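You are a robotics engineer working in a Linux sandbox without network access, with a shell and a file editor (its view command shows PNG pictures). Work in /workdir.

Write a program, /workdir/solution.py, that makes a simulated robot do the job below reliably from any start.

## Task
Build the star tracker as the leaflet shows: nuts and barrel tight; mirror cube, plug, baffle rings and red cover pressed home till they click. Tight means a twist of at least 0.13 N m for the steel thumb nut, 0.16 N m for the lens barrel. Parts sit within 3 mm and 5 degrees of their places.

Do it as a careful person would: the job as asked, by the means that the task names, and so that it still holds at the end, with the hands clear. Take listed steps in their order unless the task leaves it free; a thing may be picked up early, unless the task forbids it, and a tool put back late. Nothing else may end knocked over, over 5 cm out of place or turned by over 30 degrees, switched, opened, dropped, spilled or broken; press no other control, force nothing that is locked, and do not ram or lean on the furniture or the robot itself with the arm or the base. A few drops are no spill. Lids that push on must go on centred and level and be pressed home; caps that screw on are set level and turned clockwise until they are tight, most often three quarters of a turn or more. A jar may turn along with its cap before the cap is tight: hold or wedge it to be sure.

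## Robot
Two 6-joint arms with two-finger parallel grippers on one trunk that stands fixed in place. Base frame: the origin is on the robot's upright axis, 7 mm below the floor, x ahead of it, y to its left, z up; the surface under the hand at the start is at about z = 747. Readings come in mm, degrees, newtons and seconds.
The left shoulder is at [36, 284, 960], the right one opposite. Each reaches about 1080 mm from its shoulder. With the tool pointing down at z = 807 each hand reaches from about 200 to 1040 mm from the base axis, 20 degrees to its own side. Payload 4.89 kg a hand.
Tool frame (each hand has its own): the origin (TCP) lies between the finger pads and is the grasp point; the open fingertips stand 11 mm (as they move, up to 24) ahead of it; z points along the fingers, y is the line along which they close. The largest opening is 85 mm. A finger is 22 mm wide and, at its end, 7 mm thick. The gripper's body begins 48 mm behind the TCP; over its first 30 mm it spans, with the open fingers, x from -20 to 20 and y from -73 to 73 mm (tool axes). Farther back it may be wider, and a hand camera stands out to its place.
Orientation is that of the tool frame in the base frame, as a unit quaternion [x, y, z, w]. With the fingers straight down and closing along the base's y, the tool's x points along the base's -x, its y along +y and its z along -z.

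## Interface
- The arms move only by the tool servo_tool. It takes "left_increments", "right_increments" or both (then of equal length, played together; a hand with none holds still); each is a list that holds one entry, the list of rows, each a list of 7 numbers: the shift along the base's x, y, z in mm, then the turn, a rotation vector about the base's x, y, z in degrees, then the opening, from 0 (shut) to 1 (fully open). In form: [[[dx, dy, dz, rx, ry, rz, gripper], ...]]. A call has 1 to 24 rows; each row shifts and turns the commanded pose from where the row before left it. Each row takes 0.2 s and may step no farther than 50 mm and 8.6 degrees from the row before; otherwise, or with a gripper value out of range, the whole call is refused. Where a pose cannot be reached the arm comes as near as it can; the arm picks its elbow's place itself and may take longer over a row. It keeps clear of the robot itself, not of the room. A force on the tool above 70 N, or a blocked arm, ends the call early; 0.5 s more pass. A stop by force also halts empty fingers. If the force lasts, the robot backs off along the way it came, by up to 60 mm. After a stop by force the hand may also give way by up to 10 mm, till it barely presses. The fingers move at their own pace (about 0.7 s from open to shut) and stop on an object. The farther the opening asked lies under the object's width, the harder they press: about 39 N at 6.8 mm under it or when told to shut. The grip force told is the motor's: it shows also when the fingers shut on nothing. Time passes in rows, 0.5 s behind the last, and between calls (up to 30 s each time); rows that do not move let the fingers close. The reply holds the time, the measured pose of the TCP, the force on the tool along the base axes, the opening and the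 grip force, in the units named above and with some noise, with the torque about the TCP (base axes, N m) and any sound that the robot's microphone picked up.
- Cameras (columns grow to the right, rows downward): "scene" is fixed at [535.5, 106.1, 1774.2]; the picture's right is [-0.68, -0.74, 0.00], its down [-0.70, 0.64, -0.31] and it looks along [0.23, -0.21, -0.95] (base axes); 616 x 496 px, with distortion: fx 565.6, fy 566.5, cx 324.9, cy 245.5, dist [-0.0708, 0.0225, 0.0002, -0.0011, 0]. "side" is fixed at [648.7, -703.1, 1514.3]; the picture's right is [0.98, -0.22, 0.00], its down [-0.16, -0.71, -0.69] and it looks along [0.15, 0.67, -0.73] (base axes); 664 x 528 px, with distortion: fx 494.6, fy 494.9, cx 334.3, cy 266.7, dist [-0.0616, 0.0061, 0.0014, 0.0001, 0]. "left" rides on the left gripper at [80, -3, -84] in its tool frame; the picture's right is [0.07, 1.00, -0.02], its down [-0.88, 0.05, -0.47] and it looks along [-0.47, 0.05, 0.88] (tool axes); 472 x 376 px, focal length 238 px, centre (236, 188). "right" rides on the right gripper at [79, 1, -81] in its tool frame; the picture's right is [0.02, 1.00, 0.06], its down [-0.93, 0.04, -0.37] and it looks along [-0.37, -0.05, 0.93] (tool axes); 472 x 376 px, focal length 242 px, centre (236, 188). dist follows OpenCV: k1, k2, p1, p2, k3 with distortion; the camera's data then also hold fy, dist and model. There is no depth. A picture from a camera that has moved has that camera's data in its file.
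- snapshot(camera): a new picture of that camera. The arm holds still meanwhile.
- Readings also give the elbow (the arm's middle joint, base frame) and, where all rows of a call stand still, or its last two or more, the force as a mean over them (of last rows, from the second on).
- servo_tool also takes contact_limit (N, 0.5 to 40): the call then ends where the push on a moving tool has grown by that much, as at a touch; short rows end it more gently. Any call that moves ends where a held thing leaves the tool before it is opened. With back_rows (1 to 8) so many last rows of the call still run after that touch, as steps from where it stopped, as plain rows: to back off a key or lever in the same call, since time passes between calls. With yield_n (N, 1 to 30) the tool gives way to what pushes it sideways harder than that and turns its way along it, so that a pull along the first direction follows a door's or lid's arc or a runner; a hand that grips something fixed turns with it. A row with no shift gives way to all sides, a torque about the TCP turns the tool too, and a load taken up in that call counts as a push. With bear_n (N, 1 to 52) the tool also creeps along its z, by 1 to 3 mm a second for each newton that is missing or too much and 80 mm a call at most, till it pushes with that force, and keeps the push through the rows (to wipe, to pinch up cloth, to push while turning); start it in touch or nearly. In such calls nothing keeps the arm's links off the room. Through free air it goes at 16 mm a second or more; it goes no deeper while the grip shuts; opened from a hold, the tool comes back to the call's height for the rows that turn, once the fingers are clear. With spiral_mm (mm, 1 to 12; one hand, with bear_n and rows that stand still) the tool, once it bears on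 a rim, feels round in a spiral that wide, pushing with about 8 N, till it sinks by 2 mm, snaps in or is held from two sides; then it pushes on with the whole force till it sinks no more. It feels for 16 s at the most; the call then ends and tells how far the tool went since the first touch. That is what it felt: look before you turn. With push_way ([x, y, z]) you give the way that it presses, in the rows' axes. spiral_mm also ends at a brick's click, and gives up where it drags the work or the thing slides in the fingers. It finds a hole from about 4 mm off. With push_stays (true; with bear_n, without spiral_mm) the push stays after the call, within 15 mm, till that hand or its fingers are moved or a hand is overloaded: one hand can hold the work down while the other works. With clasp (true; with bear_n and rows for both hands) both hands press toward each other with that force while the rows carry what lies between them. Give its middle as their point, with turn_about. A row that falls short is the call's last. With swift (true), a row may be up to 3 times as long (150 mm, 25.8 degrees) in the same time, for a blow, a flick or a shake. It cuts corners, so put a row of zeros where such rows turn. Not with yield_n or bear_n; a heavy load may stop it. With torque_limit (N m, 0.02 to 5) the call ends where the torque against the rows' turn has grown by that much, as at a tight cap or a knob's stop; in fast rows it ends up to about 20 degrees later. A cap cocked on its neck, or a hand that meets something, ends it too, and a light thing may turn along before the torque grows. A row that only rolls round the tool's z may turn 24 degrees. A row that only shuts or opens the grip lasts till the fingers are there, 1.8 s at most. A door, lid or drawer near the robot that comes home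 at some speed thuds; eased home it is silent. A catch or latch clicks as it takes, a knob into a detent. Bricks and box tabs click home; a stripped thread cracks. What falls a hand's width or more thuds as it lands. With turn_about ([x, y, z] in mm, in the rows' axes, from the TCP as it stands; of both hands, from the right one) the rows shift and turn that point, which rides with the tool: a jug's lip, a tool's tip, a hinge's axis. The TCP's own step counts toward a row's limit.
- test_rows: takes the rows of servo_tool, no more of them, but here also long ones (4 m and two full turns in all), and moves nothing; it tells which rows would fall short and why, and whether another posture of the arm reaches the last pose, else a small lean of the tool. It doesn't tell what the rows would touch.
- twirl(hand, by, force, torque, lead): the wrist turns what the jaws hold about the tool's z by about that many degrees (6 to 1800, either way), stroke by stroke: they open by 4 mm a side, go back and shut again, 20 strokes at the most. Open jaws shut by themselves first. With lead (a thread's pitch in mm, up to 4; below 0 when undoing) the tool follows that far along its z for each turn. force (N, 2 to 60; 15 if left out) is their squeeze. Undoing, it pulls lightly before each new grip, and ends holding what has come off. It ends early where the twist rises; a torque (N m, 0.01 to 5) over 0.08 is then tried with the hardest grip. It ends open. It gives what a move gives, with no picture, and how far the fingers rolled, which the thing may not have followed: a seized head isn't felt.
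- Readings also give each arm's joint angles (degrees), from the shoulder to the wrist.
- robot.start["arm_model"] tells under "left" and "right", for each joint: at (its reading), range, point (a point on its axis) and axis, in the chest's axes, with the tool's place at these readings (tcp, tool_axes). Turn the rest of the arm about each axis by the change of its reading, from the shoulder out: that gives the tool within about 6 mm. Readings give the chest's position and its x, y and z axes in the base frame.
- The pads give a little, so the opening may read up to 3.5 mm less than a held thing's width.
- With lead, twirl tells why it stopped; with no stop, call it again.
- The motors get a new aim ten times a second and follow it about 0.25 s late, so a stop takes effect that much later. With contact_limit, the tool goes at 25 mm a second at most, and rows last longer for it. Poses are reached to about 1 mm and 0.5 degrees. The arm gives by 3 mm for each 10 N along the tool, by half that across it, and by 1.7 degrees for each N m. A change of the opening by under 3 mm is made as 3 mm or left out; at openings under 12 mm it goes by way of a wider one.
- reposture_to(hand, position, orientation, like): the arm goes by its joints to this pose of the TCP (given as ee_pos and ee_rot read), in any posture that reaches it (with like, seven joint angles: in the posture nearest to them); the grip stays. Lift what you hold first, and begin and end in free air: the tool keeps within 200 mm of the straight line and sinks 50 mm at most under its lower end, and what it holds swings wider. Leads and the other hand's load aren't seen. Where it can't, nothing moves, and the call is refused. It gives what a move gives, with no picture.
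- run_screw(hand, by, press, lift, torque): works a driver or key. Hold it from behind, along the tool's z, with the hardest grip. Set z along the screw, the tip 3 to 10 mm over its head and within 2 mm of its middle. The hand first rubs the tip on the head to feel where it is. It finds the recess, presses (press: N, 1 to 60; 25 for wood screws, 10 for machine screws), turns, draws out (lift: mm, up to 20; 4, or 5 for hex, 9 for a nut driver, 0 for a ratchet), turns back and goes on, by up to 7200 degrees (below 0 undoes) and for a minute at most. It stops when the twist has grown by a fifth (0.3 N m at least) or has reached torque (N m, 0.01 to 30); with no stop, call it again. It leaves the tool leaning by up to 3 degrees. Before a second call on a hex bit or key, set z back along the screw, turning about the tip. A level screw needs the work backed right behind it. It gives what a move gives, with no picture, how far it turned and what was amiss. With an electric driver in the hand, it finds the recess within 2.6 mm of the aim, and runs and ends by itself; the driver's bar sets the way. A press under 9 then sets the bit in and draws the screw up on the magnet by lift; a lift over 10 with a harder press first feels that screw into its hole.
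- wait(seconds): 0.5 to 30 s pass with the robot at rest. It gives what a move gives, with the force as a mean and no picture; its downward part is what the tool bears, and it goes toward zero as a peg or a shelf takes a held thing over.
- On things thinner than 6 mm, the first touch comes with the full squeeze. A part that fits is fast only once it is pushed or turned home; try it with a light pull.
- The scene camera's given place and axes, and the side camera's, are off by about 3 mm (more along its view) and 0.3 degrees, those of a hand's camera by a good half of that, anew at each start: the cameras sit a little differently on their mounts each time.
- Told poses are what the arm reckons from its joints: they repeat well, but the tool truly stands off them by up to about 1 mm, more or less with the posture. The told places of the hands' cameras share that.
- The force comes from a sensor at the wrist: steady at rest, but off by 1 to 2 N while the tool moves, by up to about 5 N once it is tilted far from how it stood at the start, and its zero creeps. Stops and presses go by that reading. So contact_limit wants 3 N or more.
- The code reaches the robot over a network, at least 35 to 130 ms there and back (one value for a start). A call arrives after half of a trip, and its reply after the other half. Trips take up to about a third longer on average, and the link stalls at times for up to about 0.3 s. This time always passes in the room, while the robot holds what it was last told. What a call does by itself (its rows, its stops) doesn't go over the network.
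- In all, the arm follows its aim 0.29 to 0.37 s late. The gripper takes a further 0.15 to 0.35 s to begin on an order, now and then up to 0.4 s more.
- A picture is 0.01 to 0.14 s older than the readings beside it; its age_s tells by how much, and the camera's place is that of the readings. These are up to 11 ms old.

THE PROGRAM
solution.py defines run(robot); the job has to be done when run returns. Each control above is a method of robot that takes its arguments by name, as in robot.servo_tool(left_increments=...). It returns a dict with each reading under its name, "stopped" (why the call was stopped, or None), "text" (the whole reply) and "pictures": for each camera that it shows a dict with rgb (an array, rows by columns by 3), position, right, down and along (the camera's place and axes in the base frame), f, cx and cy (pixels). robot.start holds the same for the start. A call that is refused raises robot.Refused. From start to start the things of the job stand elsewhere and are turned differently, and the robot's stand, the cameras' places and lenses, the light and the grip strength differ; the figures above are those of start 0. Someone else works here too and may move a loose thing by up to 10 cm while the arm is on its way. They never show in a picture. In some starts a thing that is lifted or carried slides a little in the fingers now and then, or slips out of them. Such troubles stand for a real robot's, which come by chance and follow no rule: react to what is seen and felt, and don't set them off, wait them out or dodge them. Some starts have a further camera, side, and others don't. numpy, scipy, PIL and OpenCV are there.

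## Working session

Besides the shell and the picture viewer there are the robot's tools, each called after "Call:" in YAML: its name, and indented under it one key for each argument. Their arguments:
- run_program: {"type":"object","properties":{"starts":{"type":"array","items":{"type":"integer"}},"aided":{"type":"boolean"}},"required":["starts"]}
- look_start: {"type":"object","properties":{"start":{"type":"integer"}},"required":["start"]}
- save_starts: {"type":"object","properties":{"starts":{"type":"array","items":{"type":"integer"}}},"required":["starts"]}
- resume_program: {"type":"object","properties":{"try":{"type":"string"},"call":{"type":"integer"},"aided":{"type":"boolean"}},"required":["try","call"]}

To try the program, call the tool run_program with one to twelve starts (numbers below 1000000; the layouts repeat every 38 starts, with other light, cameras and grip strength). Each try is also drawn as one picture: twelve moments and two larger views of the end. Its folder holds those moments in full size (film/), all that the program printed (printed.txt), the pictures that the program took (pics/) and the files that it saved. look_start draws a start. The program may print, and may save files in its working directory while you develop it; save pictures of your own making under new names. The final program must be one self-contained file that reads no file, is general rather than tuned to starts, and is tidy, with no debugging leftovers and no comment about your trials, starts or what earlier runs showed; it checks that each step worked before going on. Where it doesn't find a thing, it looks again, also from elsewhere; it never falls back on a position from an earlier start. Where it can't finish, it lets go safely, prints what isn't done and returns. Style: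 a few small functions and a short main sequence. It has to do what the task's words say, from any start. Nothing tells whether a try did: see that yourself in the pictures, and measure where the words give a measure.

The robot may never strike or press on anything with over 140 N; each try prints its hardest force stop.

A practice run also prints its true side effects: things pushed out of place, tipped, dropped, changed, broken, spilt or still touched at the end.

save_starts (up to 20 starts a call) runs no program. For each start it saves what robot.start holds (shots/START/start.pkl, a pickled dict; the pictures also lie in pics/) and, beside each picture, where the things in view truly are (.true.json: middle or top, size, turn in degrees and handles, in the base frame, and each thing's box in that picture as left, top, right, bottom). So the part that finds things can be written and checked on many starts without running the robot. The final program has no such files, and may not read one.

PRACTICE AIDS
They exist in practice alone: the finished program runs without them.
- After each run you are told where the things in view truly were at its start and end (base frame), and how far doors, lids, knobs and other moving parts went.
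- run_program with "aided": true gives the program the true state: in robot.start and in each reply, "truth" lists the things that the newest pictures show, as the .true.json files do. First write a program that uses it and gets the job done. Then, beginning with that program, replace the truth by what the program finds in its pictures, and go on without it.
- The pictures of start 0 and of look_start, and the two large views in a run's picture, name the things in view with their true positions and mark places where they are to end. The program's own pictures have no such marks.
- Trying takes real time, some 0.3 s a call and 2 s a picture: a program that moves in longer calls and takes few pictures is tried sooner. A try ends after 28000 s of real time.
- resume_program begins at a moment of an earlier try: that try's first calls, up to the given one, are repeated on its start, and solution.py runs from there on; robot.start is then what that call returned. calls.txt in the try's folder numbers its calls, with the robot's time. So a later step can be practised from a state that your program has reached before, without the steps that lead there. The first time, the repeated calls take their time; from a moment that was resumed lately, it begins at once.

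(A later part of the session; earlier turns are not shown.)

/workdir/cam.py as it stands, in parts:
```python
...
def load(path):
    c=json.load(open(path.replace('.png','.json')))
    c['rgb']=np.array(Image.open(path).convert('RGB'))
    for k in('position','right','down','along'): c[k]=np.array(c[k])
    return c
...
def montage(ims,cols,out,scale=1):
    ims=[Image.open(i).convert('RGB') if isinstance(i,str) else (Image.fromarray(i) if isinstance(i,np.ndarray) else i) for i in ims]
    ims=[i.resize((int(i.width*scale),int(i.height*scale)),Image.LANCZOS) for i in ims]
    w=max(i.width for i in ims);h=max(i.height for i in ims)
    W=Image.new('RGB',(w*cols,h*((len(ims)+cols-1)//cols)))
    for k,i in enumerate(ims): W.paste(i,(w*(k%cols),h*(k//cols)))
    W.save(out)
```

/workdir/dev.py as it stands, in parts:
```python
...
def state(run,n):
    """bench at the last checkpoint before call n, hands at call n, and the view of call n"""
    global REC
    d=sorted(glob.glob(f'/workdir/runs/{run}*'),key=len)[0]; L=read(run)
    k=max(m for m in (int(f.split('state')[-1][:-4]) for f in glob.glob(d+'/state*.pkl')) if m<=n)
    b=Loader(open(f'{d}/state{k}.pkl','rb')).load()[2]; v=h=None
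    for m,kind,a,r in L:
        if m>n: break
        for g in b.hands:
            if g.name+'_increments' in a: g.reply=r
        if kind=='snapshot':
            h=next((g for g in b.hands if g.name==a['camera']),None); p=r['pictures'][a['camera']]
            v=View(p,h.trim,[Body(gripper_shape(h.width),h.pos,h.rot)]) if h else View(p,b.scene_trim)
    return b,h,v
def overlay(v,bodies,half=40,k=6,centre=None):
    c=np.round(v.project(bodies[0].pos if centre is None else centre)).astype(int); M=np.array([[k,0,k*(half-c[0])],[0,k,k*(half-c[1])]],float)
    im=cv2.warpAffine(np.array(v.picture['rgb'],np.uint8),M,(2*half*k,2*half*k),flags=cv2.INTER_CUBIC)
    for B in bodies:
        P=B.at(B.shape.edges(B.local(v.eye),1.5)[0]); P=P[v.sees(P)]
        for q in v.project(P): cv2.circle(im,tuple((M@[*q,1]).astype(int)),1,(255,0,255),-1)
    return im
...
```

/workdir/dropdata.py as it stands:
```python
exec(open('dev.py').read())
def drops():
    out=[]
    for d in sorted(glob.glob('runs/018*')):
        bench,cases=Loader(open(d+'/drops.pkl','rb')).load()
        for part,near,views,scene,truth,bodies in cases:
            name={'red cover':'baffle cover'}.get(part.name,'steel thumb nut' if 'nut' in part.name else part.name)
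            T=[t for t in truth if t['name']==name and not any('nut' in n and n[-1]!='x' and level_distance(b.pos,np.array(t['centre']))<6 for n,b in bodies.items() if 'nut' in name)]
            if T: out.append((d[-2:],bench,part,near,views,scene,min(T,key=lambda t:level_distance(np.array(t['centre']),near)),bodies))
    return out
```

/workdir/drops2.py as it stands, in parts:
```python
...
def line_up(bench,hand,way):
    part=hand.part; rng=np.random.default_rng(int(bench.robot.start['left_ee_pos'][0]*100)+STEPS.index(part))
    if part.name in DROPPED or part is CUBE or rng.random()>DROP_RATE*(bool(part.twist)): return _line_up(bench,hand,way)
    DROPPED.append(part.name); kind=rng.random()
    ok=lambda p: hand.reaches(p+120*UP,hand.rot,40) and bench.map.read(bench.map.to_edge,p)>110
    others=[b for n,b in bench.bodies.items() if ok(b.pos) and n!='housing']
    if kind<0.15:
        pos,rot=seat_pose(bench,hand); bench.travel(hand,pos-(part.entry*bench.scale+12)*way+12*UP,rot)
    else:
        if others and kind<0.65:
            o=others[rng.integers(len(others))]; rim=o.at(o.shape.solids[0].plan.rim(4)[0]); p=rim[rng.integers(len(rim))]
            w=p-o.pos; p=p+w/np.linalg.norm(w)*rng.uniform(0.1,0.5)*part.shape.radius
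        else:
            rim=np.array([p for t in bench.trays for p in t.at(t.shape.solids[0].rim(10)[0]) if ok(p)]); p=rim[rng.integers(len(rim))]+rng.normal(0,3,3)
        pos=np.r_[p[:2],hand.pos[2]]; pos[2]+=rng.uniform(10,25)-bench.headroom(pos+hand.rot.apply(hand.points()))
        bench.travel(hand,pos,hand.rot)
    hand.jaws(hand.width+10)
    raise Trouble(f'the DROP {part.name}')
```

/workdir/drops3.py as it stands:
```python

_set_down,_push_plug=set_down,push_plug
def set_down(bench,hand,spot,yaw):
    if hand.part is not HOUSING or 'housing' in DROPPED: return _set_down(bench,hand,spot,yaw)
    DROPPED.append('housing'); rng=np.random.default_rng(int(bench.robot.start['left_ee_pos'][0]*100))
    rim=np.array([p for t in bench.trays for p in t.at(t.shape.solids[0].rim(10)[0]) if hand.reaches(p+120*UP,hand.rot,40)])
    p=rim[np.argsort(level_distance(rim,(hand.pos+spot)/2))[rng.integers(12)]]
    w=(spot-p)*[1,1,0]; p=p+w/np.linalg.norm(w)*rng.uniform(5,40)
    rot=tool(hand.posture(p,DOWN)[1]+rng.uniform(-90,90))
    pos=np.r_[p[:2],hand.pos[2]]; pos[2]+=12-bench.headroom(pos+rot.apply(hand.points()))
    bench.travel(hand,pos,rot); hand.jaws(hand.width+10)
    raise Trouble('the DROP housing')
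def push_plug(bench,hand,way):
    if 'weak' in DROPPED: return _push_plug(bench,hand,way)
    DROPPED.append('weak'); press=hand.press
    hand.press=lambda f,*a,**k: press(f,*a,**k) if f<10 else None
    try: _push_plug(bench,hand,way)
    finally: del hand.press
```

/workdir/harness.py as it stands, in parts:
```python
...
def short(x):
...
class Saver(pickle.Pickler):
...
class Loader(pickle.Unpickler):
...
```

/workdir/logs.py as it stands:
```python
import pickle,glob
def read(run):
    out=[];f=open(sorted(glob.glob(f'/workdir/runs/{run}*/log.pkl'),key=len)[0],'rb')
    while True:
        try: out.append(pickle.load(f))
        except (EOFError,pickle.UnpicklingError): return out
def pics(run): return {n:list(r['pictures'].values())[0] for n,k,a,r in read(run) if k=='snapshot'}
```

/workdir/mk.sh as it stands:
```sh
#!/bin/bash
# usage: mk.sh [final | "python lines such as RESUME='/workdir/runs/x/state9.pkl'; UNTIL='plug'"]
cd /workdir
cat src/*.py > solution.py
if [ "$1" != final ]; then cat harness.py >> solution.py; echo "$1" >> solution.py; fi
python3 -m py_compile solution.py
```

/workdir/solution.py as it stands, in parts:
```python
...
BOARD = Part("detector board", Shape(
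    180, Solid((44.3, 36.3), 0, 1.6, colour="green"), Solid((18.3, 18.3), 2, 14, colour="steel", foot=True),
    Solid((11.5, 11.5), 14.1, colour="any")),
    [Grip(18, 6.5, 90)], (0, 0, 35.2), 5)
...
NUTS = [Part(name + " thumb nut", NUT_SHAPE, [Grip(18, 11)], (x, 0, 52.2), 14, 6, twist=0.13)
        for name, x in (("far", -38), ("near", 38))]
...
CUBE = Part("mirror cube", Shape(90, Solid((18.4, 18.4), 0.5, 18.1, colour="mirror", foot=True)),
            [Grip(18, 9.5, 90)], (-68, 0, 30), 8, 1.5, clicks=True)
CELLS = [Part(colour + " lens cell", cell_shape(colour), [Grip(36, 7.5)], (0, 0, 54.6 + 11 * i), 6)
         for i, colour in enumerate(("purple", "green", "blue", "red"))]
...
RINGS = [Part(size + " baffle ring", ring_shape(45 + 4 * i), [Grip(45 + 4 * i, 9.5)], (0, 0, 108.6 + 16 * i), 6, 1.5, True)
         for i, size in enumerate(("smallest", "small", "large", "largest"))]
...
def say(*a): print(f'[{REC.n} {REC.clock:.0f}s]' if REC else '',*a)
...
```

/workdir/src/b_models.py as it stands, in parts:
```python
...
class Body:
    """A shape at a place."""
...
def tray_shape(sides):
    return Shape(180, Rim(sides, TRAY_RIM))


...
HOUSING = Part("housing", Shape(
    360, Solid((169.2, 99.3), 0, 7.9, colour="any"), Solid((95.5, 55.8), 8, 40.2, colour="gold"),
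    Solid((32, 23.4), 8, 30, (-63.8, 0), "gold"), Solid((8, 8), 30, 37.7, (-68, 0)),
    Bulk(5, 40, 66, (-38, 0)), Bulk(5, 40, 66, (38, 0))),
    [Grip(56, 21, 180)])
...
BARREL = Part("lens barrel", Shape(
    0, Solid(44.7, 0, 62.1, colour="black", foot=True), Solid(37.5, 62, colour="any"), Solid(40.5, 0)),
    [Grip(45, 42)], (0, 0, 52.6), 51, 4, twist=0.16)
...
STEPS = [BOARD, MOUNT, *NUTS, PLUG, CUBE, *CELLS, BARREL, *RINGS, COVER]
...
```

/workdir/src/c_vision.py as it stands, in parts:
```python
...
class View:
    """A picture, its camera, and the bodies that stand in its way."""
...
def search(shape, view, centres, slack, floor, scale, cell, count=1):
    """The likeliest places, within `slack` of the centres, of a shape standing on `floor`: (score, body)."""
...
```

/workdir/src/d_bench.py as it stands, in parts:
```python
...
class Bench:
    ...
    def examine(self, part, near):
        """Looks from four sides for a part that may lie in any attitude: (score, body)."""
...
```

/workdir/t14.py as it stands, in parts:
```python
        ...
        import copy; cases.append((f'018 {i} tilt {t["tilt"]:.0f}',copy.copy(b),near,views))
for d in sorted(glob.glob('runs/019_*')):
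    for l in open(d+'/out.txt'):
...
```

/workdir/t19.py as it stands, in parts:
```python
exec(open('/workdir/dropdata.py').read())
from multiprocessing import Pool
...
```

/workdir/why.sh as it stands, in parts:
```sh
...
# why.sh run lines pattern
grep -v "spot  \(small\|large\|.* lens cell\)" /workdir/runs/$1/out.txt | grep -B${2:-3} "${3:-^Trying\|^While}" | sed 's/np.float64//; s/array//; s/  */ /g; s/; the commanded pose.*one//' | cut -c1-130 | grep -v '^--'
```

```bash
cd /workdir && f(){ sed 's/np.float64//; s/array//; s/  */ /g' | cut -c1-${1:-150}; }; for s in 46 47; do echo "## $s"; awk '/DROP near/{f=1} /===== plug/{f=0} f' runs/020_start$s/out.txt | grep -v "best \|roll\|press" | head -24 | f 120; done; echo; awk '/===== plug/{f=1} /missed its/{exit} f' runs/020_start47/out.txt | tail -5 | f;  grep -B2 -A8 "held thing left" runs/020_start46/out.txt | grep -v "spot  H" | f 120 | head -24
```

```text
## 46
Trying again: the DROP near thumb nut
[274 669s] examine near thumb nut [821. -8.5 732.7] -> 0.66 [846.6 -10.5 763.3]/178.4/L175 
[274 669s] plan_grasp near thumb nut -> right c31.5 [837.4 -7.3 772.9] [-12.9 -37.5 -18.2] o12 False 
[279 685s] seize near thumb nut [846.6 -10.5 763.3]/178.4/L175 right c31.5 [837.4 -7.3 772.9] [-12.9 -37.5 -18.2] o12 Fa
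[284 696s] set_down r[861.7 -76. 784.7]w28.5 [861.6 -57.6 732.7] 270 -> 
[293 718s] examine near thumb nut [861.6 -57.6 732.7] -> 0.70 [868.9 -64.8 740.8]/0.5/L95 
[293 718s] plan_grasp near thumb nut -> left c30.1 [868.5 -38.1 759.4] [-34.9 -0.7 -89.6] o12 False 
Trying again: the fingers missed the near thumb nut
[313 768s] examine near thumb nut [868.9 -64.8 732.7] -> 0.80 [ 859.7 -162.6 741.4]/-6.4/L94 
[313 768s] plan_grasp near thumb nut -> left c35.6 [ 859.7 -135.9 761.4] [-34.9 -4.2 -98.5] o12 False 
Trying again: the fingers missed the near thumb nut
[331 812s] examine near thumb nut [ 859.7 -162.6 732.7] -> 0.73 [ 852.2 -166.6 741.8]/-74.6/L93 
[331 812s] plan_grasp near thumb nut -> right c36.4 [ 866.1 -158.8 763. ] [ -4.1 1.5 -154.9] o12 False 
[336 825s] seize near thumb nut [ 852.2 -166.6 741.8]/-74.6/L93 right c36.4 [ 866.1 -158.8 763. ] [ -4.1 1.5 -154.9] o12
[342 840s] set_down r[ 863. -159.4 793.4]w28.5 [ 861.6 -154.8 732.7] 120 -> 
[350 855s] examine near thumb nut [ 861.6 -154.8 732.7] -> 0.74 [ 850.7 -151.1 740. ]/28.5/L87 
[350 855s] plan_grasp near thumb nut -> right c24.3 [ 863.8 -171.6 760.4] [ 22.3 16. 119.5] o12 False 
[356 874s] seize near thumb nut [ 850.7 -151.1 740. ]/28.5/L87 right c24.3 [ 863.8 -171.6 760.4] [ 22.3 16. 119.5] o12 F
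[361 883s] set_down r[ 851.6 -159.6 801. ]w28.5 [ 861.6 -176.4 732.7] 0 -> 
[361 883s] plan_grasp near thumb nut -> right c0.7 [ 861.6 -176.4 767. ] [ 0. 0. 15.] o12 True 
[364 890s] spot far thumb nut [ 861.6 -176.4 732.7] 15 -> 0.08 [ 852.4 -193.2 732.7]/0.0 
Trying again: the near thumb nut is not where it seemed to be
[375 910s] examine near thumb nut [ 861.6 -176.4 732.7] -> 0.65 [ 872.7 -208.5 751.4]/65.0/L177 
[375 910s] plan_grasp near thumb nut -> right c30.8 [ 873.4 -200.2 762.3] [-31.6 2.5 -95.2] o12 False 
## 47
Trying again: the DROP near thumb nut
[219 491s] examine near thumb nut [759. 401.2 749.9] -> 0.77 [764.3 402.1 759.5]/4.3/L69 
[219 491s] plan_grasp near thumb nut -> left c31.0 [795.9 402.9 781.2] [-2.2 37. -1.3] o6 False 
Trying again: the fingers missed the near thumb nut
[236 529s] examine near thumb nut [764.3 402.1 749.9] -> 0.75 [759.8 412.9 759.1]/16.9/L69 
[236 529s] plan_grasp near thumb nut -> left c56.0 [775.3 387.3 784.8] [ 20.7 24.2 101.8] o12 False 
Trying again: the fingers missed the near thumb nut
[253 567s] examine near thumb nut [759.8 412.9 749.9] -> 0.74 [762.1 419. 758.4]/-5.8/L70 
[253 567s] plan_grasp near thumb nut -> left c119.3 [769.6 398.7 784.4] [17.5 26. 67.9] o12 False 
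[259 585s] seize near thumb nut [762.1 419. 758.4]/-5.8/L70 left c119.3 [769.6 398.7 784.4] [17.5 26. 67.9] o12 False ->
[264 595s] set_down l[799.9 406.2 809.9]w28.5 [796.8 385.2 754.2] 30 -> 
[264 595s] plan_grasp near thumb nut -> left c0.6 [796.8 385.2 788.9] [ 0. 0. 15.] o12 True 
[266 600s] spot far thumb nut [796.8 385.2 754.2] 15 -> 0.79 [797.7 383.9 754.2]/0.0 
[266 600s] plan_grasp near thumb nut -> left c0.1 [797.7 383.9 788.9] [ 0. 0. 15.] o12 True 
[270 606s] seize near thumb nut [797.7 383.9 754.2]/14.5 left c0.1 [797.7 383.9 788.9] [ 0. 0. 15.] o12 True -> l[797.6 
[276 614s] line_up l[728.2 -35.5 852.4]w17.7 [-0. -0. -1.] -> [727.8 -35.3 835.5] 

[328 732s] seize plug [693.3 387.9 754.2]/-147.9 left c21.2 [695. 388.9 780.7] [ 0. 0. -147.9] o6 True -> l[695. 388.7 780.9]w15.6 
[331 737s] best check_load [725.4 28.6 776.4]/-75.4/L1 d [-0.1 -0. 0. ] [1.3 0.3 0.1] sup 0.62
[331 737s] best check_load [725.4 28.7 775.1]/-75.4/L3 d [-0.1 -0. -1.2] [3.1 0.8 0. ] sup 0.65
[334 740s] line_up l[725.8 22.7 791.7]w15.6 [ 0.2 -1. 0. ] -> [728.5 13. 792.1] 
[339 753s] press l[727.7 18.7 791.6]w15.6 8 [ 0.2 -1. 0. ] [ 0.2 0. -0.1] -> [-1.8 6. 0.3] [0.07, 0.12, 0.0]
[104 278s] plan_grasp lens mount -> left c0.4 [851.9 353.1 756.3] [ 0. 0. 60.1] o12 True 
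[108 286s] seize lens mount [851.9 353.1 732.7]/60.1 left c0.4 [851.9 353.1 756.3] [ 0. 0. 60.1] o12 True -> l[852.4 352
Trying again: the left arm fell short: stopped in row 20 (left hand): the held thing left the tool; the commanded pose i
[123 320s] examine lens mount [732.1 -79.9 732.7] -> 0.80 [714.3 -29.1 738.7]/2.4/L13 
[123 320s] plan_grasp lens mount -> right c16.2 [714.3 -19.5 774.8] [ -1.3 0.1 -89.9] o12 False 
[128 354s] seize lens mount [714.3 -29.1 738.7]/2.4/L13 right c16.2 [714.3 -19.5 774.8] [ -1.3 0.1 -89.9] o12 False -> r
Trying again: the right arm fell short: stopped in row 12 (right hand): the held thing left the tool; the commanded pose
[142 382s] examine lens mount [ 710.5 -196.5 732.7] -> 0.85 [ 699.4 -195.9 732.7]/-170.3 
[142 382s] plan_grasp lens mount -> right c0.7 [ 699.4 -195.9 756.3] [0. 0. 9.7] o12 True 
[144 408s] spot lens mount [ 699.4 -195.9 732.7] 15 -> 0.87 [ 699.3 -196. 732.7]/9.8 
[144 408s] plan_grasp lens mount -> right c0.0 [ 699.3 -196. 756.3] [0. 0. 9.8] o12 True 
[148 414s] seize lens mount [ 699.3 -196. 732.7]/9.8 right c0.0 [ 699.3 -196. 756.3] [0. 0. 9.8] o12 True -> r[ 699.2 -1
[151 418s] best check_load [731.9 -79.3 817.7]/-0.6 d [ 0. 0.1 -0.3] [ 0. -0.4 0.2] sup 0.77
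[151 418s] best check_load [731.9 -79.3 817.5]/-0.7/L1 d [ 0. 0.1 -0.6] [-0. -0.8 0.2] sup 0.69
[154 422s] line_up r[726.6 -80.7 819.9]w48.3 [-0. -0. -1.] -> [726.7 -80.8 793.3] 
```

```bash
cd /workdir && sed -i 's/if f<10 else None/if f<20 else None/' drops3.py && sed -i 's/DROP_RATE\*(bool(part.twist))/DROP_RATE/' drops2.py && cat >> drops3.py <<'EOF'
_map_parts=map_parts
def map_parts(bench,housing):
    _map_parts(bench,housing); B=bench.bodies; rng=np.random.default_rng(int(bench.robot.start['left_ee_pos'][0]*100))
    for names in ([p.name for p in [BOARD,CUBE,NUTS[1],*CELLS]],[p.name for p in RINGS]):
        a,b,c=rng.choice(names,3,replace=False); B[a].pos,B[b].pos,B[c].pos=B[b].pos,B[c].pos,B[a].pos; say('MIXED',a,b,c)
EOF
./mk.sh "DROP_RATE=0.12" && cat drops2.py drops3.py >> solution.py && python3 -m py_compile solution.py
```

```text
(no output)
```

Call:
run_program:
  starts: [41,42,43,45,48,49]

```text
start 41: the program ran to its end; ended at 961 s after 416 calls; force stops 0; side effects: none; picture: runs/021_start41/film.png
truly, at the start (base frame, mm): tracker housing middle [654.0, -80.0, 765.0], turned -112.0 degrees; detector board middle [925.0, 93.0, 745.0], turned -139.0 degrees; lens mount middle [948.0, 200.0, 748.0], turned 90.0 degrees; purple lens cell middle [864.0, 224.0, 746.0], turned -123.0 degrees; green lens cell middle [852.0, 158.0, 746.0], turned -79.0 degrees; blue lens cell middle [828.0, 102.0, 746.0], turned -176.0 degrees; red lens cell middle [868.0, 277.0, 746.0], turned 130.0 degrees; steel thumb nut middle [798.0, 205.0, 748.0], turned -75.0 degrees; steel thumb nut middle [764.0, 168.0, 748.0], turned -20.0 degrees; lens barrel middle [655.0, -233.0, 767.0], turned -54.0 degrees; smallest baffle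 ring middle [797.0, -423.0, 749.0], turned -93.0 degrees; small baffle ring middle [753.0, -236.0, 749.0], turned -172.0 degrees; large baffle ring middle [777.0, -348.0, 749.0], turned 63.0 degrees; largest baffle ring middle [633.0, -338.0, 749.0], turned -23.0 degrees; baffle cover middle [684.0, -426.0, 746.0], turned 25.0 degrees; mirror cube middle [782.0, 78.0, 747.0], turned 76.0 degrees
truly, at the end (base frame, mm): tracker housing middle [755.0, -36.0, 765.0], turned 180.0 degrees; detector board middle [755.0, -36.0, 773.0], turned 180.0 degrees; lens mount middle [756.0, -37.0, 781.0], turned 180.0 degrees; purple lens cell middle [864.0, 224.0, 746.0], turned -123.0 degrees; green lens cell middle [852.0, 158.0, 746.0], turned -79.0 degrees; blue lens cell middle [828.0, 102.0, 746.0], turned -176.0 degrees; red lens cell middle [868.0, 277.0, 746.0], turned 130.0 degrees; steel thumb nut middle [769.0, 82.0, 747.0], turned -124.0 degrees; steel thumb nut middle [790.0, -36.0, 791.0], turned -48.0 degrees; lens barrel middle [655.0, -233.0, 767.0], turned -54.0 degrees; smallest baffle ring middle [797.0, -422.0, 749.0], turned -93.0 degrees; small baffle ring middle [753.0, -236.0, 749.0], turned -172.0 degrees; large baffle ring middle [777.0, -348.0, 749.0], turned 63.0 degrees; largest baffle ring middle [633.0, -338.0, 749.0], turned -23.0 degrees; baffle cover middle [694.0, -427.0, 746.0], turned 24.0 degrees; mirror cube middle [789.0, 94.0, 747.0], turned 35.0 degrees
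DROP housing | detector board is not where it seemed to be | DROP detector board | lens mount is not where it seemed to be | DROP near thumb nut | fingers missed the near thumb nut | fingers missed the near thumb nut | fingers missed the near thumb nut | fingers met something beside the near thumb nut | fingers met something beside the near thumb nut | fingers missed the near thumb nut | fingers met something beside the near thumb nut | fingers missed the near thumb nut | fingers met something beside the near thumb nut | Not done: near thumb nut, plug, mirror cube, purple lens cell, green lens cell, blue lens cell, red lens cell, lens barrel, smallest baffle ring, smal |

start 42: the program ran to its end; ended at 1250 s after 455 calls; force stops 0; side effects: none; picture: runs/021_start42/film.png
truly, at the start (base frame, mm): tracker housing middle [763.0, 72.0, 762.0], turned 156.0 degrees; detector board middle [815.0, 235.0, 742.0], turned 91.0 degrees; lens mount middle [815.0, 375.0, 744.0], turned 57.0 degrees; purple lens cell middle [730.0, 215.0, 743.0], turned -97.0 degrees; green lens cell middle [718.0, 343.0, 743.0], turned 152.0 degrees; blue lens cell middle [712.0, 287.0, 743.0], turned 148.0 degrees; red lens cell middle [724.0, 417.0, 743.0], turned -150.0 degrees; steel thumb nut middle [651.0, 203.0, 744.0], turned 173.0 degrees; steel thumb nut middle [648.0, 263.0, 744.0], turned 111.0 degrees; lens barrel middle [759.0, -231.0, 764.0], turned -84.0 degrees; smallest baffle ring middle [939.0, -301.0, 745.0], turned 154.0 degrees; small baffle ring middle [780.0, -304.0, 745.0], turned -25.0 degrees; large baffle ring middle [859.0, -162.0, 745.0], turned 30.0 degrees; largest baffle ring middle [926.0, -222.0, 745.0], turned 71.0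 degrees; baffle cover middle [819.0, -380.0, 743.0], turned -76.0 degrees; mirror cube middle [681.0, 324.0, 743.0], turned 13.0 degrees
truly, at the end (base frame, mm): tracker housing middle [757.0, 22.0, 762.0], turned 164.0 degrees; detector board middle [757.0, 22.0, 770.0], turned -16.0 degrees; lens mount middle [756.0, 22.0, 777.0], turned 164.0 degrees; purple lens cell middle [728.0, 221.0, 743.0], turned -94.0 degrees; green lens cell middle [718.0, 343.0, 743.0], turned 152.0 degrees; blue lens cell middle [712.0, 287.0, 743.0], turned 148.0 degrees; red lens cell middle [724.0, 417.0, 743.0], turned -150.0 degrees; steel thumb nut middle [723.0, 31.0, 788.0], turned 123.0 degrees; steel thumb nut middle [791.0, 12.0, 788.0], turned 62.0 degrees; lens barrel middle [761.0, -241.0, 764.0], turned -83.0 degrees; smallest baffle ring middle [943.0, -307.0, 745.0], turned 155.0 degrees; small baffle ring middle [784.0, -314.0, 745.0], turned -24.0 degrees; large baffle ring middle [860.0, -170.0, 745.0], turned 31.0 degrees; largest baffle ring middle [928.0, -229.0, 745.0], turned 72.0 degrees; baffle cover middle [830.0, -398.0, 743.0], turned -80.0 degrees; mirror cube middle [681.0, 324.0, 743.0], turned 13.0 degrees
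DROP housing | detector board is not where it seemed to be | plug missed its socket | fingers missed the plug | fingers met something beside the plug | fingers missed the plug | fingers missed the plug | fingers met something beside the plug | fingers met something beside the plug | fingers met something beside the plug | fingers met something beside the plug | fingers met something beside the plug | Not done: plug, mirror cube, purple lens cell, green lens cell, blue lens cell, red lens cell, lens barrel, smallest baffle ring, small baffle ring, l |

start 43: the program ran to its end; ended at 1376 s after 659 calls; force stops 0; side effects: none; picture: runs/021_start43/film.png
truly, at the start (base frame, mm): tracker housing middle [841.0, 15.0, 770.0], turned 73.0 degrees; detector board middle [846.0, 215.0, 749.0], turned 0.0 degrees; lens mount middle [882.0, 377.0, 751.0], turned -131.0 degrees; purple lens cell middle [739.0, 233.0, 750.0], turned -94.0 degrees; green lens cell middle [775.0, 380.0, 750.0], turned 151.0 degrees; blue lens cell middle [744.0, 307.0, 750.0], turned 121.0 degrees; red lens cell middle [797.0, 429.0, 750.0], turned 111.0 degrees; steel thumb nut middle [647.0, 273.0, 751.0], turned 81.0 degrees; steel thumb nut middle [669.0, 328.0, 751.0], turned -127.0 degrees; lens barrel middle [805.0, -174.0, 772.0], turned 23.0 degrees; smallest baffle ring middle [803.0, -281.0, 752.0], turned -97.0 degrees; small baffle ring middle [981.0, -288.0, 752.0], turned 134.0 degrees; large baffle ring middle [903.0, -143.0, 752.0], turned 163.0 degrees; largest baffle ring middle [931.0, -235.0, 752.0], turned -87.0 degrees; baffle cover middle [855.0, -339.0, 750.0], turned -20.0 degrees; mirror cube middle [704.0, 368.0, 751.0], turned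 -160.0 degrees
truly, at the end (base frame, mm): tracker housing middle [762.0, -12.0, 770.0], turned 179.0 degrees; detector board middle [763.0, -12.0, 779.0], turned -1.0 degrees; lens mount middle [762.0, -13.0, 787.0], turned 178.0 degrees; purple lens cell middle [763.0, -12.0, 800.0], turned -155.0 degrees; green lens cell middle [763.0, -12.0, 810.0], turned 179.0 degrees; blue lens cell middle [763.0, -12.0, 821.0], turned 119.0 degrees; red lens cell middle [762.0, -12.0, 832.0], turned 64.0 degrees; steel thumb nut middle [800.0, -13.0, 798.0], turned -46.0 degrees; steel thumb nut middle [725.0, -11.0, 798.0], turned 105.0 degrees; lens barrel middle [762.0, -13.0, 820.0], turned -128.0 degrees; smallest baffle ring middle [762.0, -13.0, 855.0], turned -99.0 degrees; small baffle ring middle [762.0, -13.0, 871.0], turned 141.0 degrees; large baffle ring middle [762.0, -13.0, 887.0], turned 162.0 degrees; largest baffle ring middle [762.0, -13.0, 903.0], turned -88.0 degrees; baffle cover middle [762.0, -13.0, 915.0], turned 23.0 degrees; mirror cube middle [829.0, -14.0, 776.0], turned -91.0 degrees
DROP housing | near thumb nut is not where it seemed to be | fingers met something beside the mirror cube | green lens cell is not where it seemed to be | lens barrel is not where it seemed to be | large baffle ring was taken for the smallest baffle ring | DROP small baffle ring | The star tracker is built. |

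start 45: the program ran to its end; ended at 1276 s after 585 calls; force stops 0; side effects: none; picture: runs/021_start45/film.png
truly, at the start (base frame, mm): tracker housing middle [689.0, 162.0, 775.0], turned 5.0 degrees; detector board middle [820.0, 305.0, 753.0], turned -68.0 degrees; lens mount middle [869.0, 432.0, 756.0], turned -111.0 degrees; purple lens cell middle [773.0, 393.0, 754.0], turned -35.0 degrees; green lens cell middle [741.0, 333.0, 754.0], turned -111.0 degrees; blue lens cell middle [813.0, 504.0, 754.0], turned -169.0 degrees; red lens cell middle [790.0, 451.0, 754.0], turned -34.0 degrees; steel thumb nut middle [689.0, 320.0, 756.0], turned -106.0 degrees; steel thumb nut middle [690.0, 417.0, 756.0], turned 143.0 degrees; lens barrel middle [775.0, -95.0, 776.0], turned 9.0 degrees; smallest baffle ring middle [885.0, -275.0, 757.0], turned -142.0 degrees; small baffle ring middle [770.0, -194.0, 757.0], turned 39.0 degrees; large baffle ring middle [918.0, -102.0, 757.0], turned 169.0 degrees; largest baffle ring middle [771.0, -262.0, 757.0], turned -39.0 degrees; baffle cover middle [895.0, -208.0, 754.0], turned 114.0 degrees; mirror cube middle [746.0, 441.0, 755.0], turned 8.0 degrees
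truly, at the end (base frame, mm): tracker housing middle [732.0, 28.0, 775.0], turned 178.0 degrees; detector board middle [732.0, 27.0, 783.0], turned -2.0 degrees; lens mount middle [733.0, 28.0, 791.0], turned 178.0 degrees; purple lens cell middle [733.0, 28.0, 803.0], turned -39.0 degrees; green lens cell middle [733.0, 28.0, 814.0], turned -114.0 degrees; blue lens cell middle [732.0, 28.0, 825.0], turned 159.0 degrees; red lens cell middle [732.0, 28.0, 835.0], turned -36.0 degrees; steel thumb nut middle [769.0, 26.0, 802.0], turned -57.0 degrees; steel thumb nut middle [696.0, 29.0, 802.0], turned -168.0 degrees; lens barrel middle [733.0, 28.0, 823.0], turned -153.0 degrees; smallest baffle ring middle [733.0, 28.0, 858.0], turned -144.0 degrees; small baffle ring middle [733.0, 28.0, 873.0], turned -10.0 degrees; large baffle ring middle [733.0, 28.0, 889.0], turned 92.0 degrees; largest baffle ring middle [733.0, 28.0, 904.0], turned -41.0 degrees; baffle cover middle [733.0, 28.0, 917.0], turned 112.0 degrees; mirror cube middle [797.0, 25.0, 781.0], turned -2.0 degrees
DROP housing | near thumb nut is not where it seemed to be | lens barrel is not where it seemed to be | small baffle ring was taken for the smallest baffle ring | The star tracker is built. |

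start 48: the program ran to its end; ended at 1639 s after 740 calls; force stops 0; side effects: none; picture: runs/021_start48/film.png
truly, at the start (base frame, mm): tracker housing middle [868.0, -265.0, 782.0], turned -157.0 degrees; detector board middle [849.0, -73.0, 760.0], turned -109.0 degrees; lens mount middle [906.0, 79.0, 763.0], turned -104.0 degrees; purple lens cell middle [819.0, 63.0, 761.0], turned -31.0 degrees; green lens cell middle [792.0, -58.0, 761.0], turned 152.0 degrees; blue lens cell middle [813.0, 5.0, 761.0], turned 84.0 degrees; red lens cell middle [835.0, 144.0, 761.0], turned 172.0 degrees; steel thumb nut middle [699.0, -12.0, 763.0], turned 32.0 degrees; steel thumb nut middle [739.0, 116.0, 763.0], turned -147.0 degrees; lens barrel middle [713.0, -430.0, 784.0], turned -75.0 degrees; smallest baffle ring middle [828.0, -625.0, 764.0], turned -37.0 degrees; small baffle ring middle [833.0, -488.0, 764.0], turned -100.0 degrees; large baffle ring middle [703.0, -527.0, 764.0], turned 51.0 degrees; largest baffle ring middle [694.0, -606.0, 764.0], turned -117.0 degrees; baffle cover middle [821.0, -552.0, 761.0], turned 151.0 degrees; mirror cube middle [728.0, 58.0, 762.0], turned -92.0 degrees
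truly, at the end (base frame, mm): tracker housing middle [692.0, -121.0, 782.0], turned 150.0 degrees; detector board middle [693.0, -121.0, 791.0], turned 150.0 degrees; lens mount middle [693.0, -120.0, 798.0], turned 150.0 degrees; purple lens cell middle [693.0, -120.0, 811.0], turned -45.0 degrees; green lens cell middle [693.0, -120.0, 822.0], turned 168.0 degrees; blue lens cell middle [693.0, -120.0, 832.0], turned 43.0 degrees; red lens cell middle [693.0, -120.0, 843.0], turned 83.0 degrees; steel thumb nut middle [660.0, -103.0, 810.0], turned 59.0 degrees; steel thumb nut middle [724.0, -139.0, 810.0], turned -92.0 degrees; lens barrel middle [693.0, -120.0, 831.0], turned 35.0 degrees; smallest baffle ring middle [693.0, -120.0, 866.0], turned -51.0 degrees; small baffle ring middle [693.0, -120.0, 881.0], turned -69.0 degrees; large baffle ring middle [693.0, -120.0, 897.0], turned 52.0 degrees; largest baffle ring middle [693.0, -120.0, 913.0], turned -116.0 degrees; baffle cover middle [693.0, -120.0, 925.0], turned 151.0 degrees; mirror cube middle [750.0, -153.0, 788.0], turned -30.0 degrees
DROP housing | near thumb nut is not where it seemed to be | plug is not where it seemed to be | plug missed its socket | left arm fell short: out of reach | plug sits askew in the fingers | blue lens cell was taken for the green lens cell | largest baffle ring was taken for the smallest baffle ring | The star tracker is built. |

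start 49: the program ran to its end; ended at 887 s after 365 calls; force stops 0; side effects: none; picture: runs/021_start49/film.png
truly, at the start (base frame, mm): tracker housing middle [895.0, 44.0, 767.0], turned 102.0 degrees; detector board middle [937.0, 245.0, 747.0], turned 35.0 degrees; lens mount middle [834.0, 362.0, 750.0], turned -54.0 degrees; purple lens cell middle [833.0, 252.0, 748.0], turned 120.0 degrees; green lens cell middle [776.0, 349.0, 748.0], turned 75.0 degrees; blue lens cell middle [872.0, 227.0, 748.0], turned 12.0 degrees; red lens cell middle [791.0, 296.0, 748.0], turned -156.0 degrees; steel thumb nut middle [790.0, 169.0, 750.0], turned -5.0 degrees; steel thumb nut middle [789.0, 200.0, 750.0], turned -7.0 degrees; lens barrel middle [791.0, -211.0, 770.0], turned -10.0 degrees; smallest baffle ring middle [794.0, -283.0, 751.0], turned 17.0 degrees; small baffle ring middle [896.0, -363.0, 751.0], turned 126.0 degrees; large baffle ring middle [903.0, -293.0, 751.0], turned 36.0 degrees; largest baffle ring middle [894.0, -195.0, 751.0], turned 103.0 degrees; baffle cover middle [770.0, -359.0, 748.0], turned 48.0 degrees; mirror cube middle [706.0, 261.0, 749.0], turned -25.0 degrees
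truly, at the end (base frame, mm): tracker housing middle [753.0, 3.0, 767.0], turned 176.0 degrees; detector board middle [753.0, 3.0, 776.0], turned -4.0 degrees; lens mount middle [753.0, 3.0, 783.0], turned -5.0 degrees; purple lens cell middle [833.0, 252.0, 748.0], turned 120.0 degrees; green lens cell middle [776.0, 349.0, 748.0], turned 75.0 degrees; blue lens cell middle [872.0, 227.0, 748.0], turned 12.0 degrees; red lens cell middle [791.0, 296.0, 748.0], turned -156.0 degrees; steel thumb nut middle [788.0, 0.0, 794.0], turned 118.0 degrees; steel thumb nut middle [789.0, 201.0, 750.0], turned -7.0 degrees; lens barrel middle [791.0, -211.0, 770.0], turned -10.0 degrees; smallest baffle ring middle [794.0, -283.0, 751.0], turned 17.0 degrees; small baffle ring middle [896.0, -363.0, 751.0], turned 126.0 degrees; large baffle ring middle [903.0, -293.0, 751.0], turned 37.0 degrees; largest baffle ring middle [894.0, -195.0, 751.0], turned 103.0 degrees; baffle cover middle [771.0, -363.0, 748.0], turned 48.0 degrees; mirror cube middle [706.0, 261.0, 749.0], turned -25.0 degrees
DROP housing | near thumb nut is not where it seemed to be | fingers met something beside the near thumb nut | fingers missed the near thumb nut | fingers met something beside the near thumb nut | fingers met something beside the near thumb nut | fingers met something beside the near thumb nut | fingers met something beside the near thumb nut | fingers met something beside the near thumb nut | fingers met something beside the near thumb nut | fingers met something beside the near thumb nut | Not done: near thumb nut, plug, mirror cube, purple lens cell, green lens cell, blue lens cell, red lens cell, lens barrel, smallest baffle ring, smal |
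```

```bash
cd /workdir && f(){ sed 's/np.float64//; s/array//; s/  */ /g; s/Trying again: the/!!/; s/near thumb //' | cut -c1-${1:-150}; }; echo "## 49"; awk '/===== near/{f=1} f' runs/021_start49/out.txt | grep -v survey | head -14 | f 110; echo "## 41"; awk '/DROP near/{f=1} f' runs/021_start41/out.txt | grep -v survey | head -19 | f 110; echo "## 42"; awk '/===== plug/{f=1} f' runs/021_start42/out.txt | grep -v "survey\|check_load" | sed -n 5,30p | f 130; echo "## 48";  awk '/missed its/{f=1} f' runs/021_start48/out.txt | grep -v "survey" | head -14 | f 130
```

```text
## 49
[159 386s] ===== nut 13:51:48 cpu 55
[159 386s] plan_grasp nut -> left c0.2 [705. 261. 775.2] [ 0. 0. -0.] o12 True 
[161 390s] spot far thumb nut [705. 261. 740.9] 15 -> 0.29 [705.8 259.8 740.9]/-0.0 
!! nut is not where it seemed to be
[172 410s] examine nut [705. 261. 740.9] -> 0.50 [790.6 198.9 739.9]/-115.0/L7 
[182 437s] examine nut [787.8 201.6 740.9] -> 0.54 [789.2 200.2 740.9]/-0.1 
[191 462s] examine nut [707.1 262.3 740.9] -> 0.50 [790.8 198.1 740.3]/0.5/L9 
[201 489s] examine nut [709.7 262.3 740.9] -> 0.53 [790.1 198.6 740.1]/0.3/L6 
[210 514s] examine nut [789.6 201.6 740.9] -> 0.54 [788.9 200.1 766.1]/180.0/L179 
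[219 539s] examine nut [806.9 284.5 736.6] -> 0.54 [788.8 200.6 740.9]/0.3 
[228 566s] examine nut [ 844.7 -265.8 736.6] -> 0.65 [ 773.1 -370.4 749.8]/22.8/L75 
[228 566s] plan_grasp nut -> right c172.9 [ 767.3 -363.7 774.9] [ 15. 3.7 -60.5] o12 False 
!! fingers met something beside the nut
[244 601s] examine nut [ 773.1 -370.4 749.8] -> 0.71 [ 763.8 -353.4 753.7]/19.7/L57 
## 41
!! DROP nut
[254 577s] examine nut [777.2 64.4 808.4] -> 0.54 [737. -2.5 754.8]/15.5/L127 
[265 607s] examine nut [863.4 279. 739.5] -> 0.51 [866.8 291.6 754.2]/6.4/L110 
[274 633s] examine nut [ 679.3 -428.4 739.5] -> 0.63 [ 687.6 -429.5 763.7]/7.0/L148 
[274 633s] plan_grasp nut -> right c84.9 [ 686.8 -427.6 777.2] [ -2.5 -2.1 -77.2] o6 False 
!! fingers missed the nut
[291 671s] examine nut [ 687.6 -429.5 763.7] -> 0.64 [ 692.2 -424.8 769.2]/150.9/L172 
[291 671s] plan_grasp nut -> right c34.8 [ 690.7 -432. 780.6] [26.6 -5.4 76.3] o12 False 
!! fingers missed the nut
[308 710s] examine nut [ 692.2 -424.8 769.2] -> 0.64 [ 688. -432.4 752.6]/9.8/L56 
[308 710s] plan_grasp nut -> right c18.6 [ 679.9 -411.1 781.9] [-13.3 -4.9 -68.6] o12 False 
!! fingers missed the nut
[325 748s] examine nut [ 688. -432.4 752.6] -> 0.62 [ 689.4 -430.3 759.8]/80.5/L123 
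[325 748s] plan_grasp nut -> right c179.0 [ 691.7 -433.3 772.9] [ 16.2 14.8 -34.6] o12 False 
!! fingers met something beside the nut
[341 784s] examine nut [ 689.4 -430.3 759.8] -> 0.65 [ 688.5 -431.8 756.7]/-14.1/L110 
[341 784s] plan_grasp nut -> right c161.6 [ 696.7 -411.4 771.8] [ -17.7 15.9 -101.7] o12 False 
!! fingers met something beside the nut
[357 821s] examine nut [ 688.5 -431.8 756.7] -> 0.60 [ 690.9 -415.6 753.1]/6.1/L61 
## 42
[226 546s] seize plug [665.9 385.6 736.7]/-136.4 left c1.0 [667.2 386.9 763. ] [ 0. 0. -136.4] o12 True -> l[667.3 387. 762.9]w14.
[232 554s] line_up l[743.5 40.7 773.9]w14.9 [-0. -1. 0.] -> [743. 30. 773.3] 
[237 568s] press l[743.9 33.6 773.7]w14.9 8 [-0. -1. 0.] [ 0.2 -0. 0. ] -> [-0.5 8.8 0.2] [0.0, 0.08, -0.05]
[238 570s] press l[744.1 30.2 773.7]w14.9 16 [-0. -1. 0.] [-0.1 0. 0.3] -> [-1.1 13.6 0.4] [0.09, -0.01, -0.08]
!! plug missed its socket
[249 591s] set_down l[742.8 74.2 803.4]w26.9 [742.8 72. 732.4] 270 -> 
[258 609s] examine plug [742.8 72. 732.4] -> 0.53 [782.3 41.5 735.5]/75.2/L21 
[268 651s] examine plug [744.9 79.2 732.4] -> 0.47 [744.5 70.9 745.8]/-85.7/L12 
[277 687s] examine plug [819. 6.6 732.4] -> 0.43 [819. 6.6 750.3]/-105.5/L29 
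[288 732s] examine plug [725.1 48.6 732.4] -> 0.48 [755.2 12.1 779.3]/67.3/L50 
[297 768s] examine plug [812.7 -9.3 732.4] -> 0.47 [810.4 1.7 753.5]/-19.0/L21 
[306 805s] examine plug [742.2 310.2 732.4] -> 0.47 [725.3 340.9 748.2]/113.3/L46 
[315 840s] examine plug [ 856.8 -266.4 732.4] -> 0.63 [ 822.5 -371. 751.5]/-119.9/L39 
[315 840s] plan_grasp plug -> right c31.8 [ 827.9 -378.6 780.5] [-0.3 15.7 71.5] o6 False 
!! fingers missed the plug
[332 888s] examine plug [ 822.5 -371. 751.5] -> 0.67 [ 818.7 -376.3 745.2]/-70.0/L32 
[332 888s] plan_grasp plug -> right c122.6 [ 812.5 -382.9 773.6] [ -0.4 -15.2 101.7] o12 False 
!! fingers met something beside the plug
[348 934s] examine plug [ 818.7 -376.3 745.2] -> 0.62 [ 816.8 -384.2 745.4]/99.3/L29 
[348 934s] plan_grasp plug -> right c117.6 [ 816.6 -369.2 769.9] [ -19. -16.6 -168.2] o12 False 
!! fingers missed the plug
[365 984s] examine plug [ 816.8 -384.2 745.4] -> 0.60 [ 813.7 -409.3 737.7]/14.7/L14 
[365 984s] plan_grasp plug -> right c36.1 [ 813. -414.3 767.5] [ 29.5 -5.1 -72. ] o12 False 
!! fingers missed the plug
[382 1033s] examine plug [ 813.7 -409.3 737.7] -> 0.63 [ 827.4 -404.5 744.2]/104.6/L27 
[382 1033s] plan_grasp plug -> right c48.9 [ 831.8 -404. 774.3] [ 14.6 11. -80.6] o12 False 
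## 48
!! plug missed its socket
[295 700s] set_down l[733.1 -21.8 822.1]w27.6 [732. -25.2 754.7] 240 -> 
[304 720s] examine plug [732. -25.2 754.7] -> 0.76 [729.2 -28. 758.9]/-117.2/L22 
[304 720s] plan_grasp plug -> left c18.2 [737.8 -17.9 784. ] [ -5.6 9.8 -119. ] o12 False 
[309 747s] seize plug [729.2 -28. 758.9]/-117.2/L22 left c18.2 [737.8 -17.9 784. ] [ -5.6 9.8 -119. ] o12 False -> l[737.9 -17.8 7
[314 755s] set_down l[744.6 -11.6 813.2]w27.6 [742.8 -14.4 754.7] 240 -> 
[314 755s] plan_grasp plug -> left c0.7 [743.8 -12.7 781.2] [ 0. 0. -120.] o12 True 
[316 757s] spot plug [742.8 -14.4 754.7] 15 -> 0.72 [743.3 -13.5 754.7]/-119.9 
[316 757s] plan_grasp plug -> left c0.7 [744.3 -11.8 781.2] [ 0. 0. -119.9] o12 True 
[320 764s] seize plug [743.3 -13.5 754.7]/-119.9 left c0.7 [744.3 -11.8 781.2] [ 0. 0. -119.9] o12 True -> l[743.8 -12.1 780.7]w15
!! left arm fell short: out of reach
[327 774s] set_down l[710.5 -13. 812.5]w27.6 [710.4 -14.4 754.7] 240 -> 
[336 794s] examine plug [710.4 -14.4 754.7] -> 0.74 [710.3 -12.9 754.7]/-119.6 
[336 794s] plan_grasp plug -> left c0.8 [711.3 -11.2 781.2] [ 0. 0. -119.6] o12 True 
```

```bash
cd /workdir && cat > exdata.py <<'EOF'
"""all examine calls with their views -> ex.pkl: (label,bench,part,near,views,true middle or None,tilt)"""
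exec(open('/workdir/dropdata.py').read())
import re,copy
def fresh(b,bodies):
    b=copy.copy(b); b.bodies={n:Body(B.shape if n=='housing' and hasattr(B.shape,'skin') and len(B.shape.solids)>7 else next(p.shape for p in [HOUSING]+STEPS if p.name==n),B.pos,B.rot,B.scale) for n,B in bodies.items() if n[-1]!='x'}
    b.trays=[Body(tray_shape(2*B.shape.solids[0].half),B.pos,B.rot) for B in b.trays]; b.map=None; return b
out=[]
for i,(d,b,part,near,views,scene,t,bodies) in enumerate(drops()):
    b=fresh(b,bodies); b.to_do=list(STEPS); out.append((f'18_{i}',b,part,near,views,np.array(t['centre']),t['tilt']*(part is not CUBE)))
FIX={('021_start49','nut'):([789,200,750],0),('021_start41','nut'):([769,82,747],90),('021_start42','plug'):([742.8,67.4,739.8],0),('020_start42','board'):([815,235,742],0)}
for d in sorted(glob.glob('runs/019_*')+glob.glob('runs/02[01]_*')):
    run=d.split('/')[1]; lines=open(d+'/out.txt').read().split('\n'); L=read(run); globals()['read_']=L
    _read=read; read=lambda r:L
    for k,l in enumerate(lines):
        m=re.match(r'\[(\d+) .*examine +(.*?) \[(.*?)\]',l)
        if not m: continue
        n=int(m[1]); part=next(p for p in STEPS if p.name==m[2]); key=(run,part.name.split()[-1])
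        if key in FIX: true,tilt=FIX[key]
        else:
            nxt=next((x for x in lines[k+1:] if 'seize' in x or x.startswith('Trying') or 'examine' in x),'')
            if 'seize' not in nxt or part is BARREL and run<'02': continue
            true=np.array(re.search(r'\[\d+ .*?\] .*?\[(.*?)\]',nxt)[1].split(),float); tilt=-1
        sn=[m for m,kind,a,r in L if kind=='snapshot' and m<=n][-4:]
        S=[state(run,j) for j in sn]; b=fresh(S[0][0],S[0][0].bodies); b.bodies.pop(part.name,None); b.to_do=STEPS[STEPS.index(part):]
        out.append((f'{run[1:3]}_{run[-2:]}_{n}',b,part,np.array(m[3].split(),float),[s[2] for s in S],np.array(true,float),tilt))
    read=_read
for c in out:
    for v in c[4]: v.image=None
Saver(open('ex.pkl','wb')).dump(out); print(len(out))
EOF
python3 exdata.py; ls -la ex.pkl; cat > t22.py <<'EOF'
exec(open('dev.py').read())
from multiprocessing import Pool
cv2.setNumThreads(1)
D=Loader(open('ex.pkl','rb')).load()
def case(i):
    name,b,part,near,views,true,tilt=D[i]; views=[View(v.picture,v.trim,v.screens) for v in views]; b.look_round=lambda *a:views; b.snags=[]
    return name,b,part,near,views,true,tilt
if __name__=='__main__' and sys.argv[1]=='show':
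    ims=[]
    for i,c in enumerate(D):
        if c[0] in sys.argv[2:]:
            name,b,part,near,views,true,tilt=case(i); s,B=b.examine(part,near); print(i,name,s,short(B),true)
            ims+=[overlay(v,[B],half=40,k=3,centre=true) for v in views]
    montage(ims,4,'v/b.png',1)
EOF
python3 t22.py show 21_41_254 21_42_258 21_49_182
```

```text
167
-rw-r--r-- 1 agent agent 368647119 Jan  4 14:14 ex.pkl
107 21_41_254 0.544392523364486 [737.   -2.5 754.8]/15.5/L127 [769.  82. 747.]
119 21_42_258 0.5288461538461539 [782.3  41.5 735.5]/75.2/L21 [742.8  67.4 739.8]
153 21_49_182 0.5350157728706624 [789.2 200.2 740.9]/-0.1 [789. 200. 750.]
```

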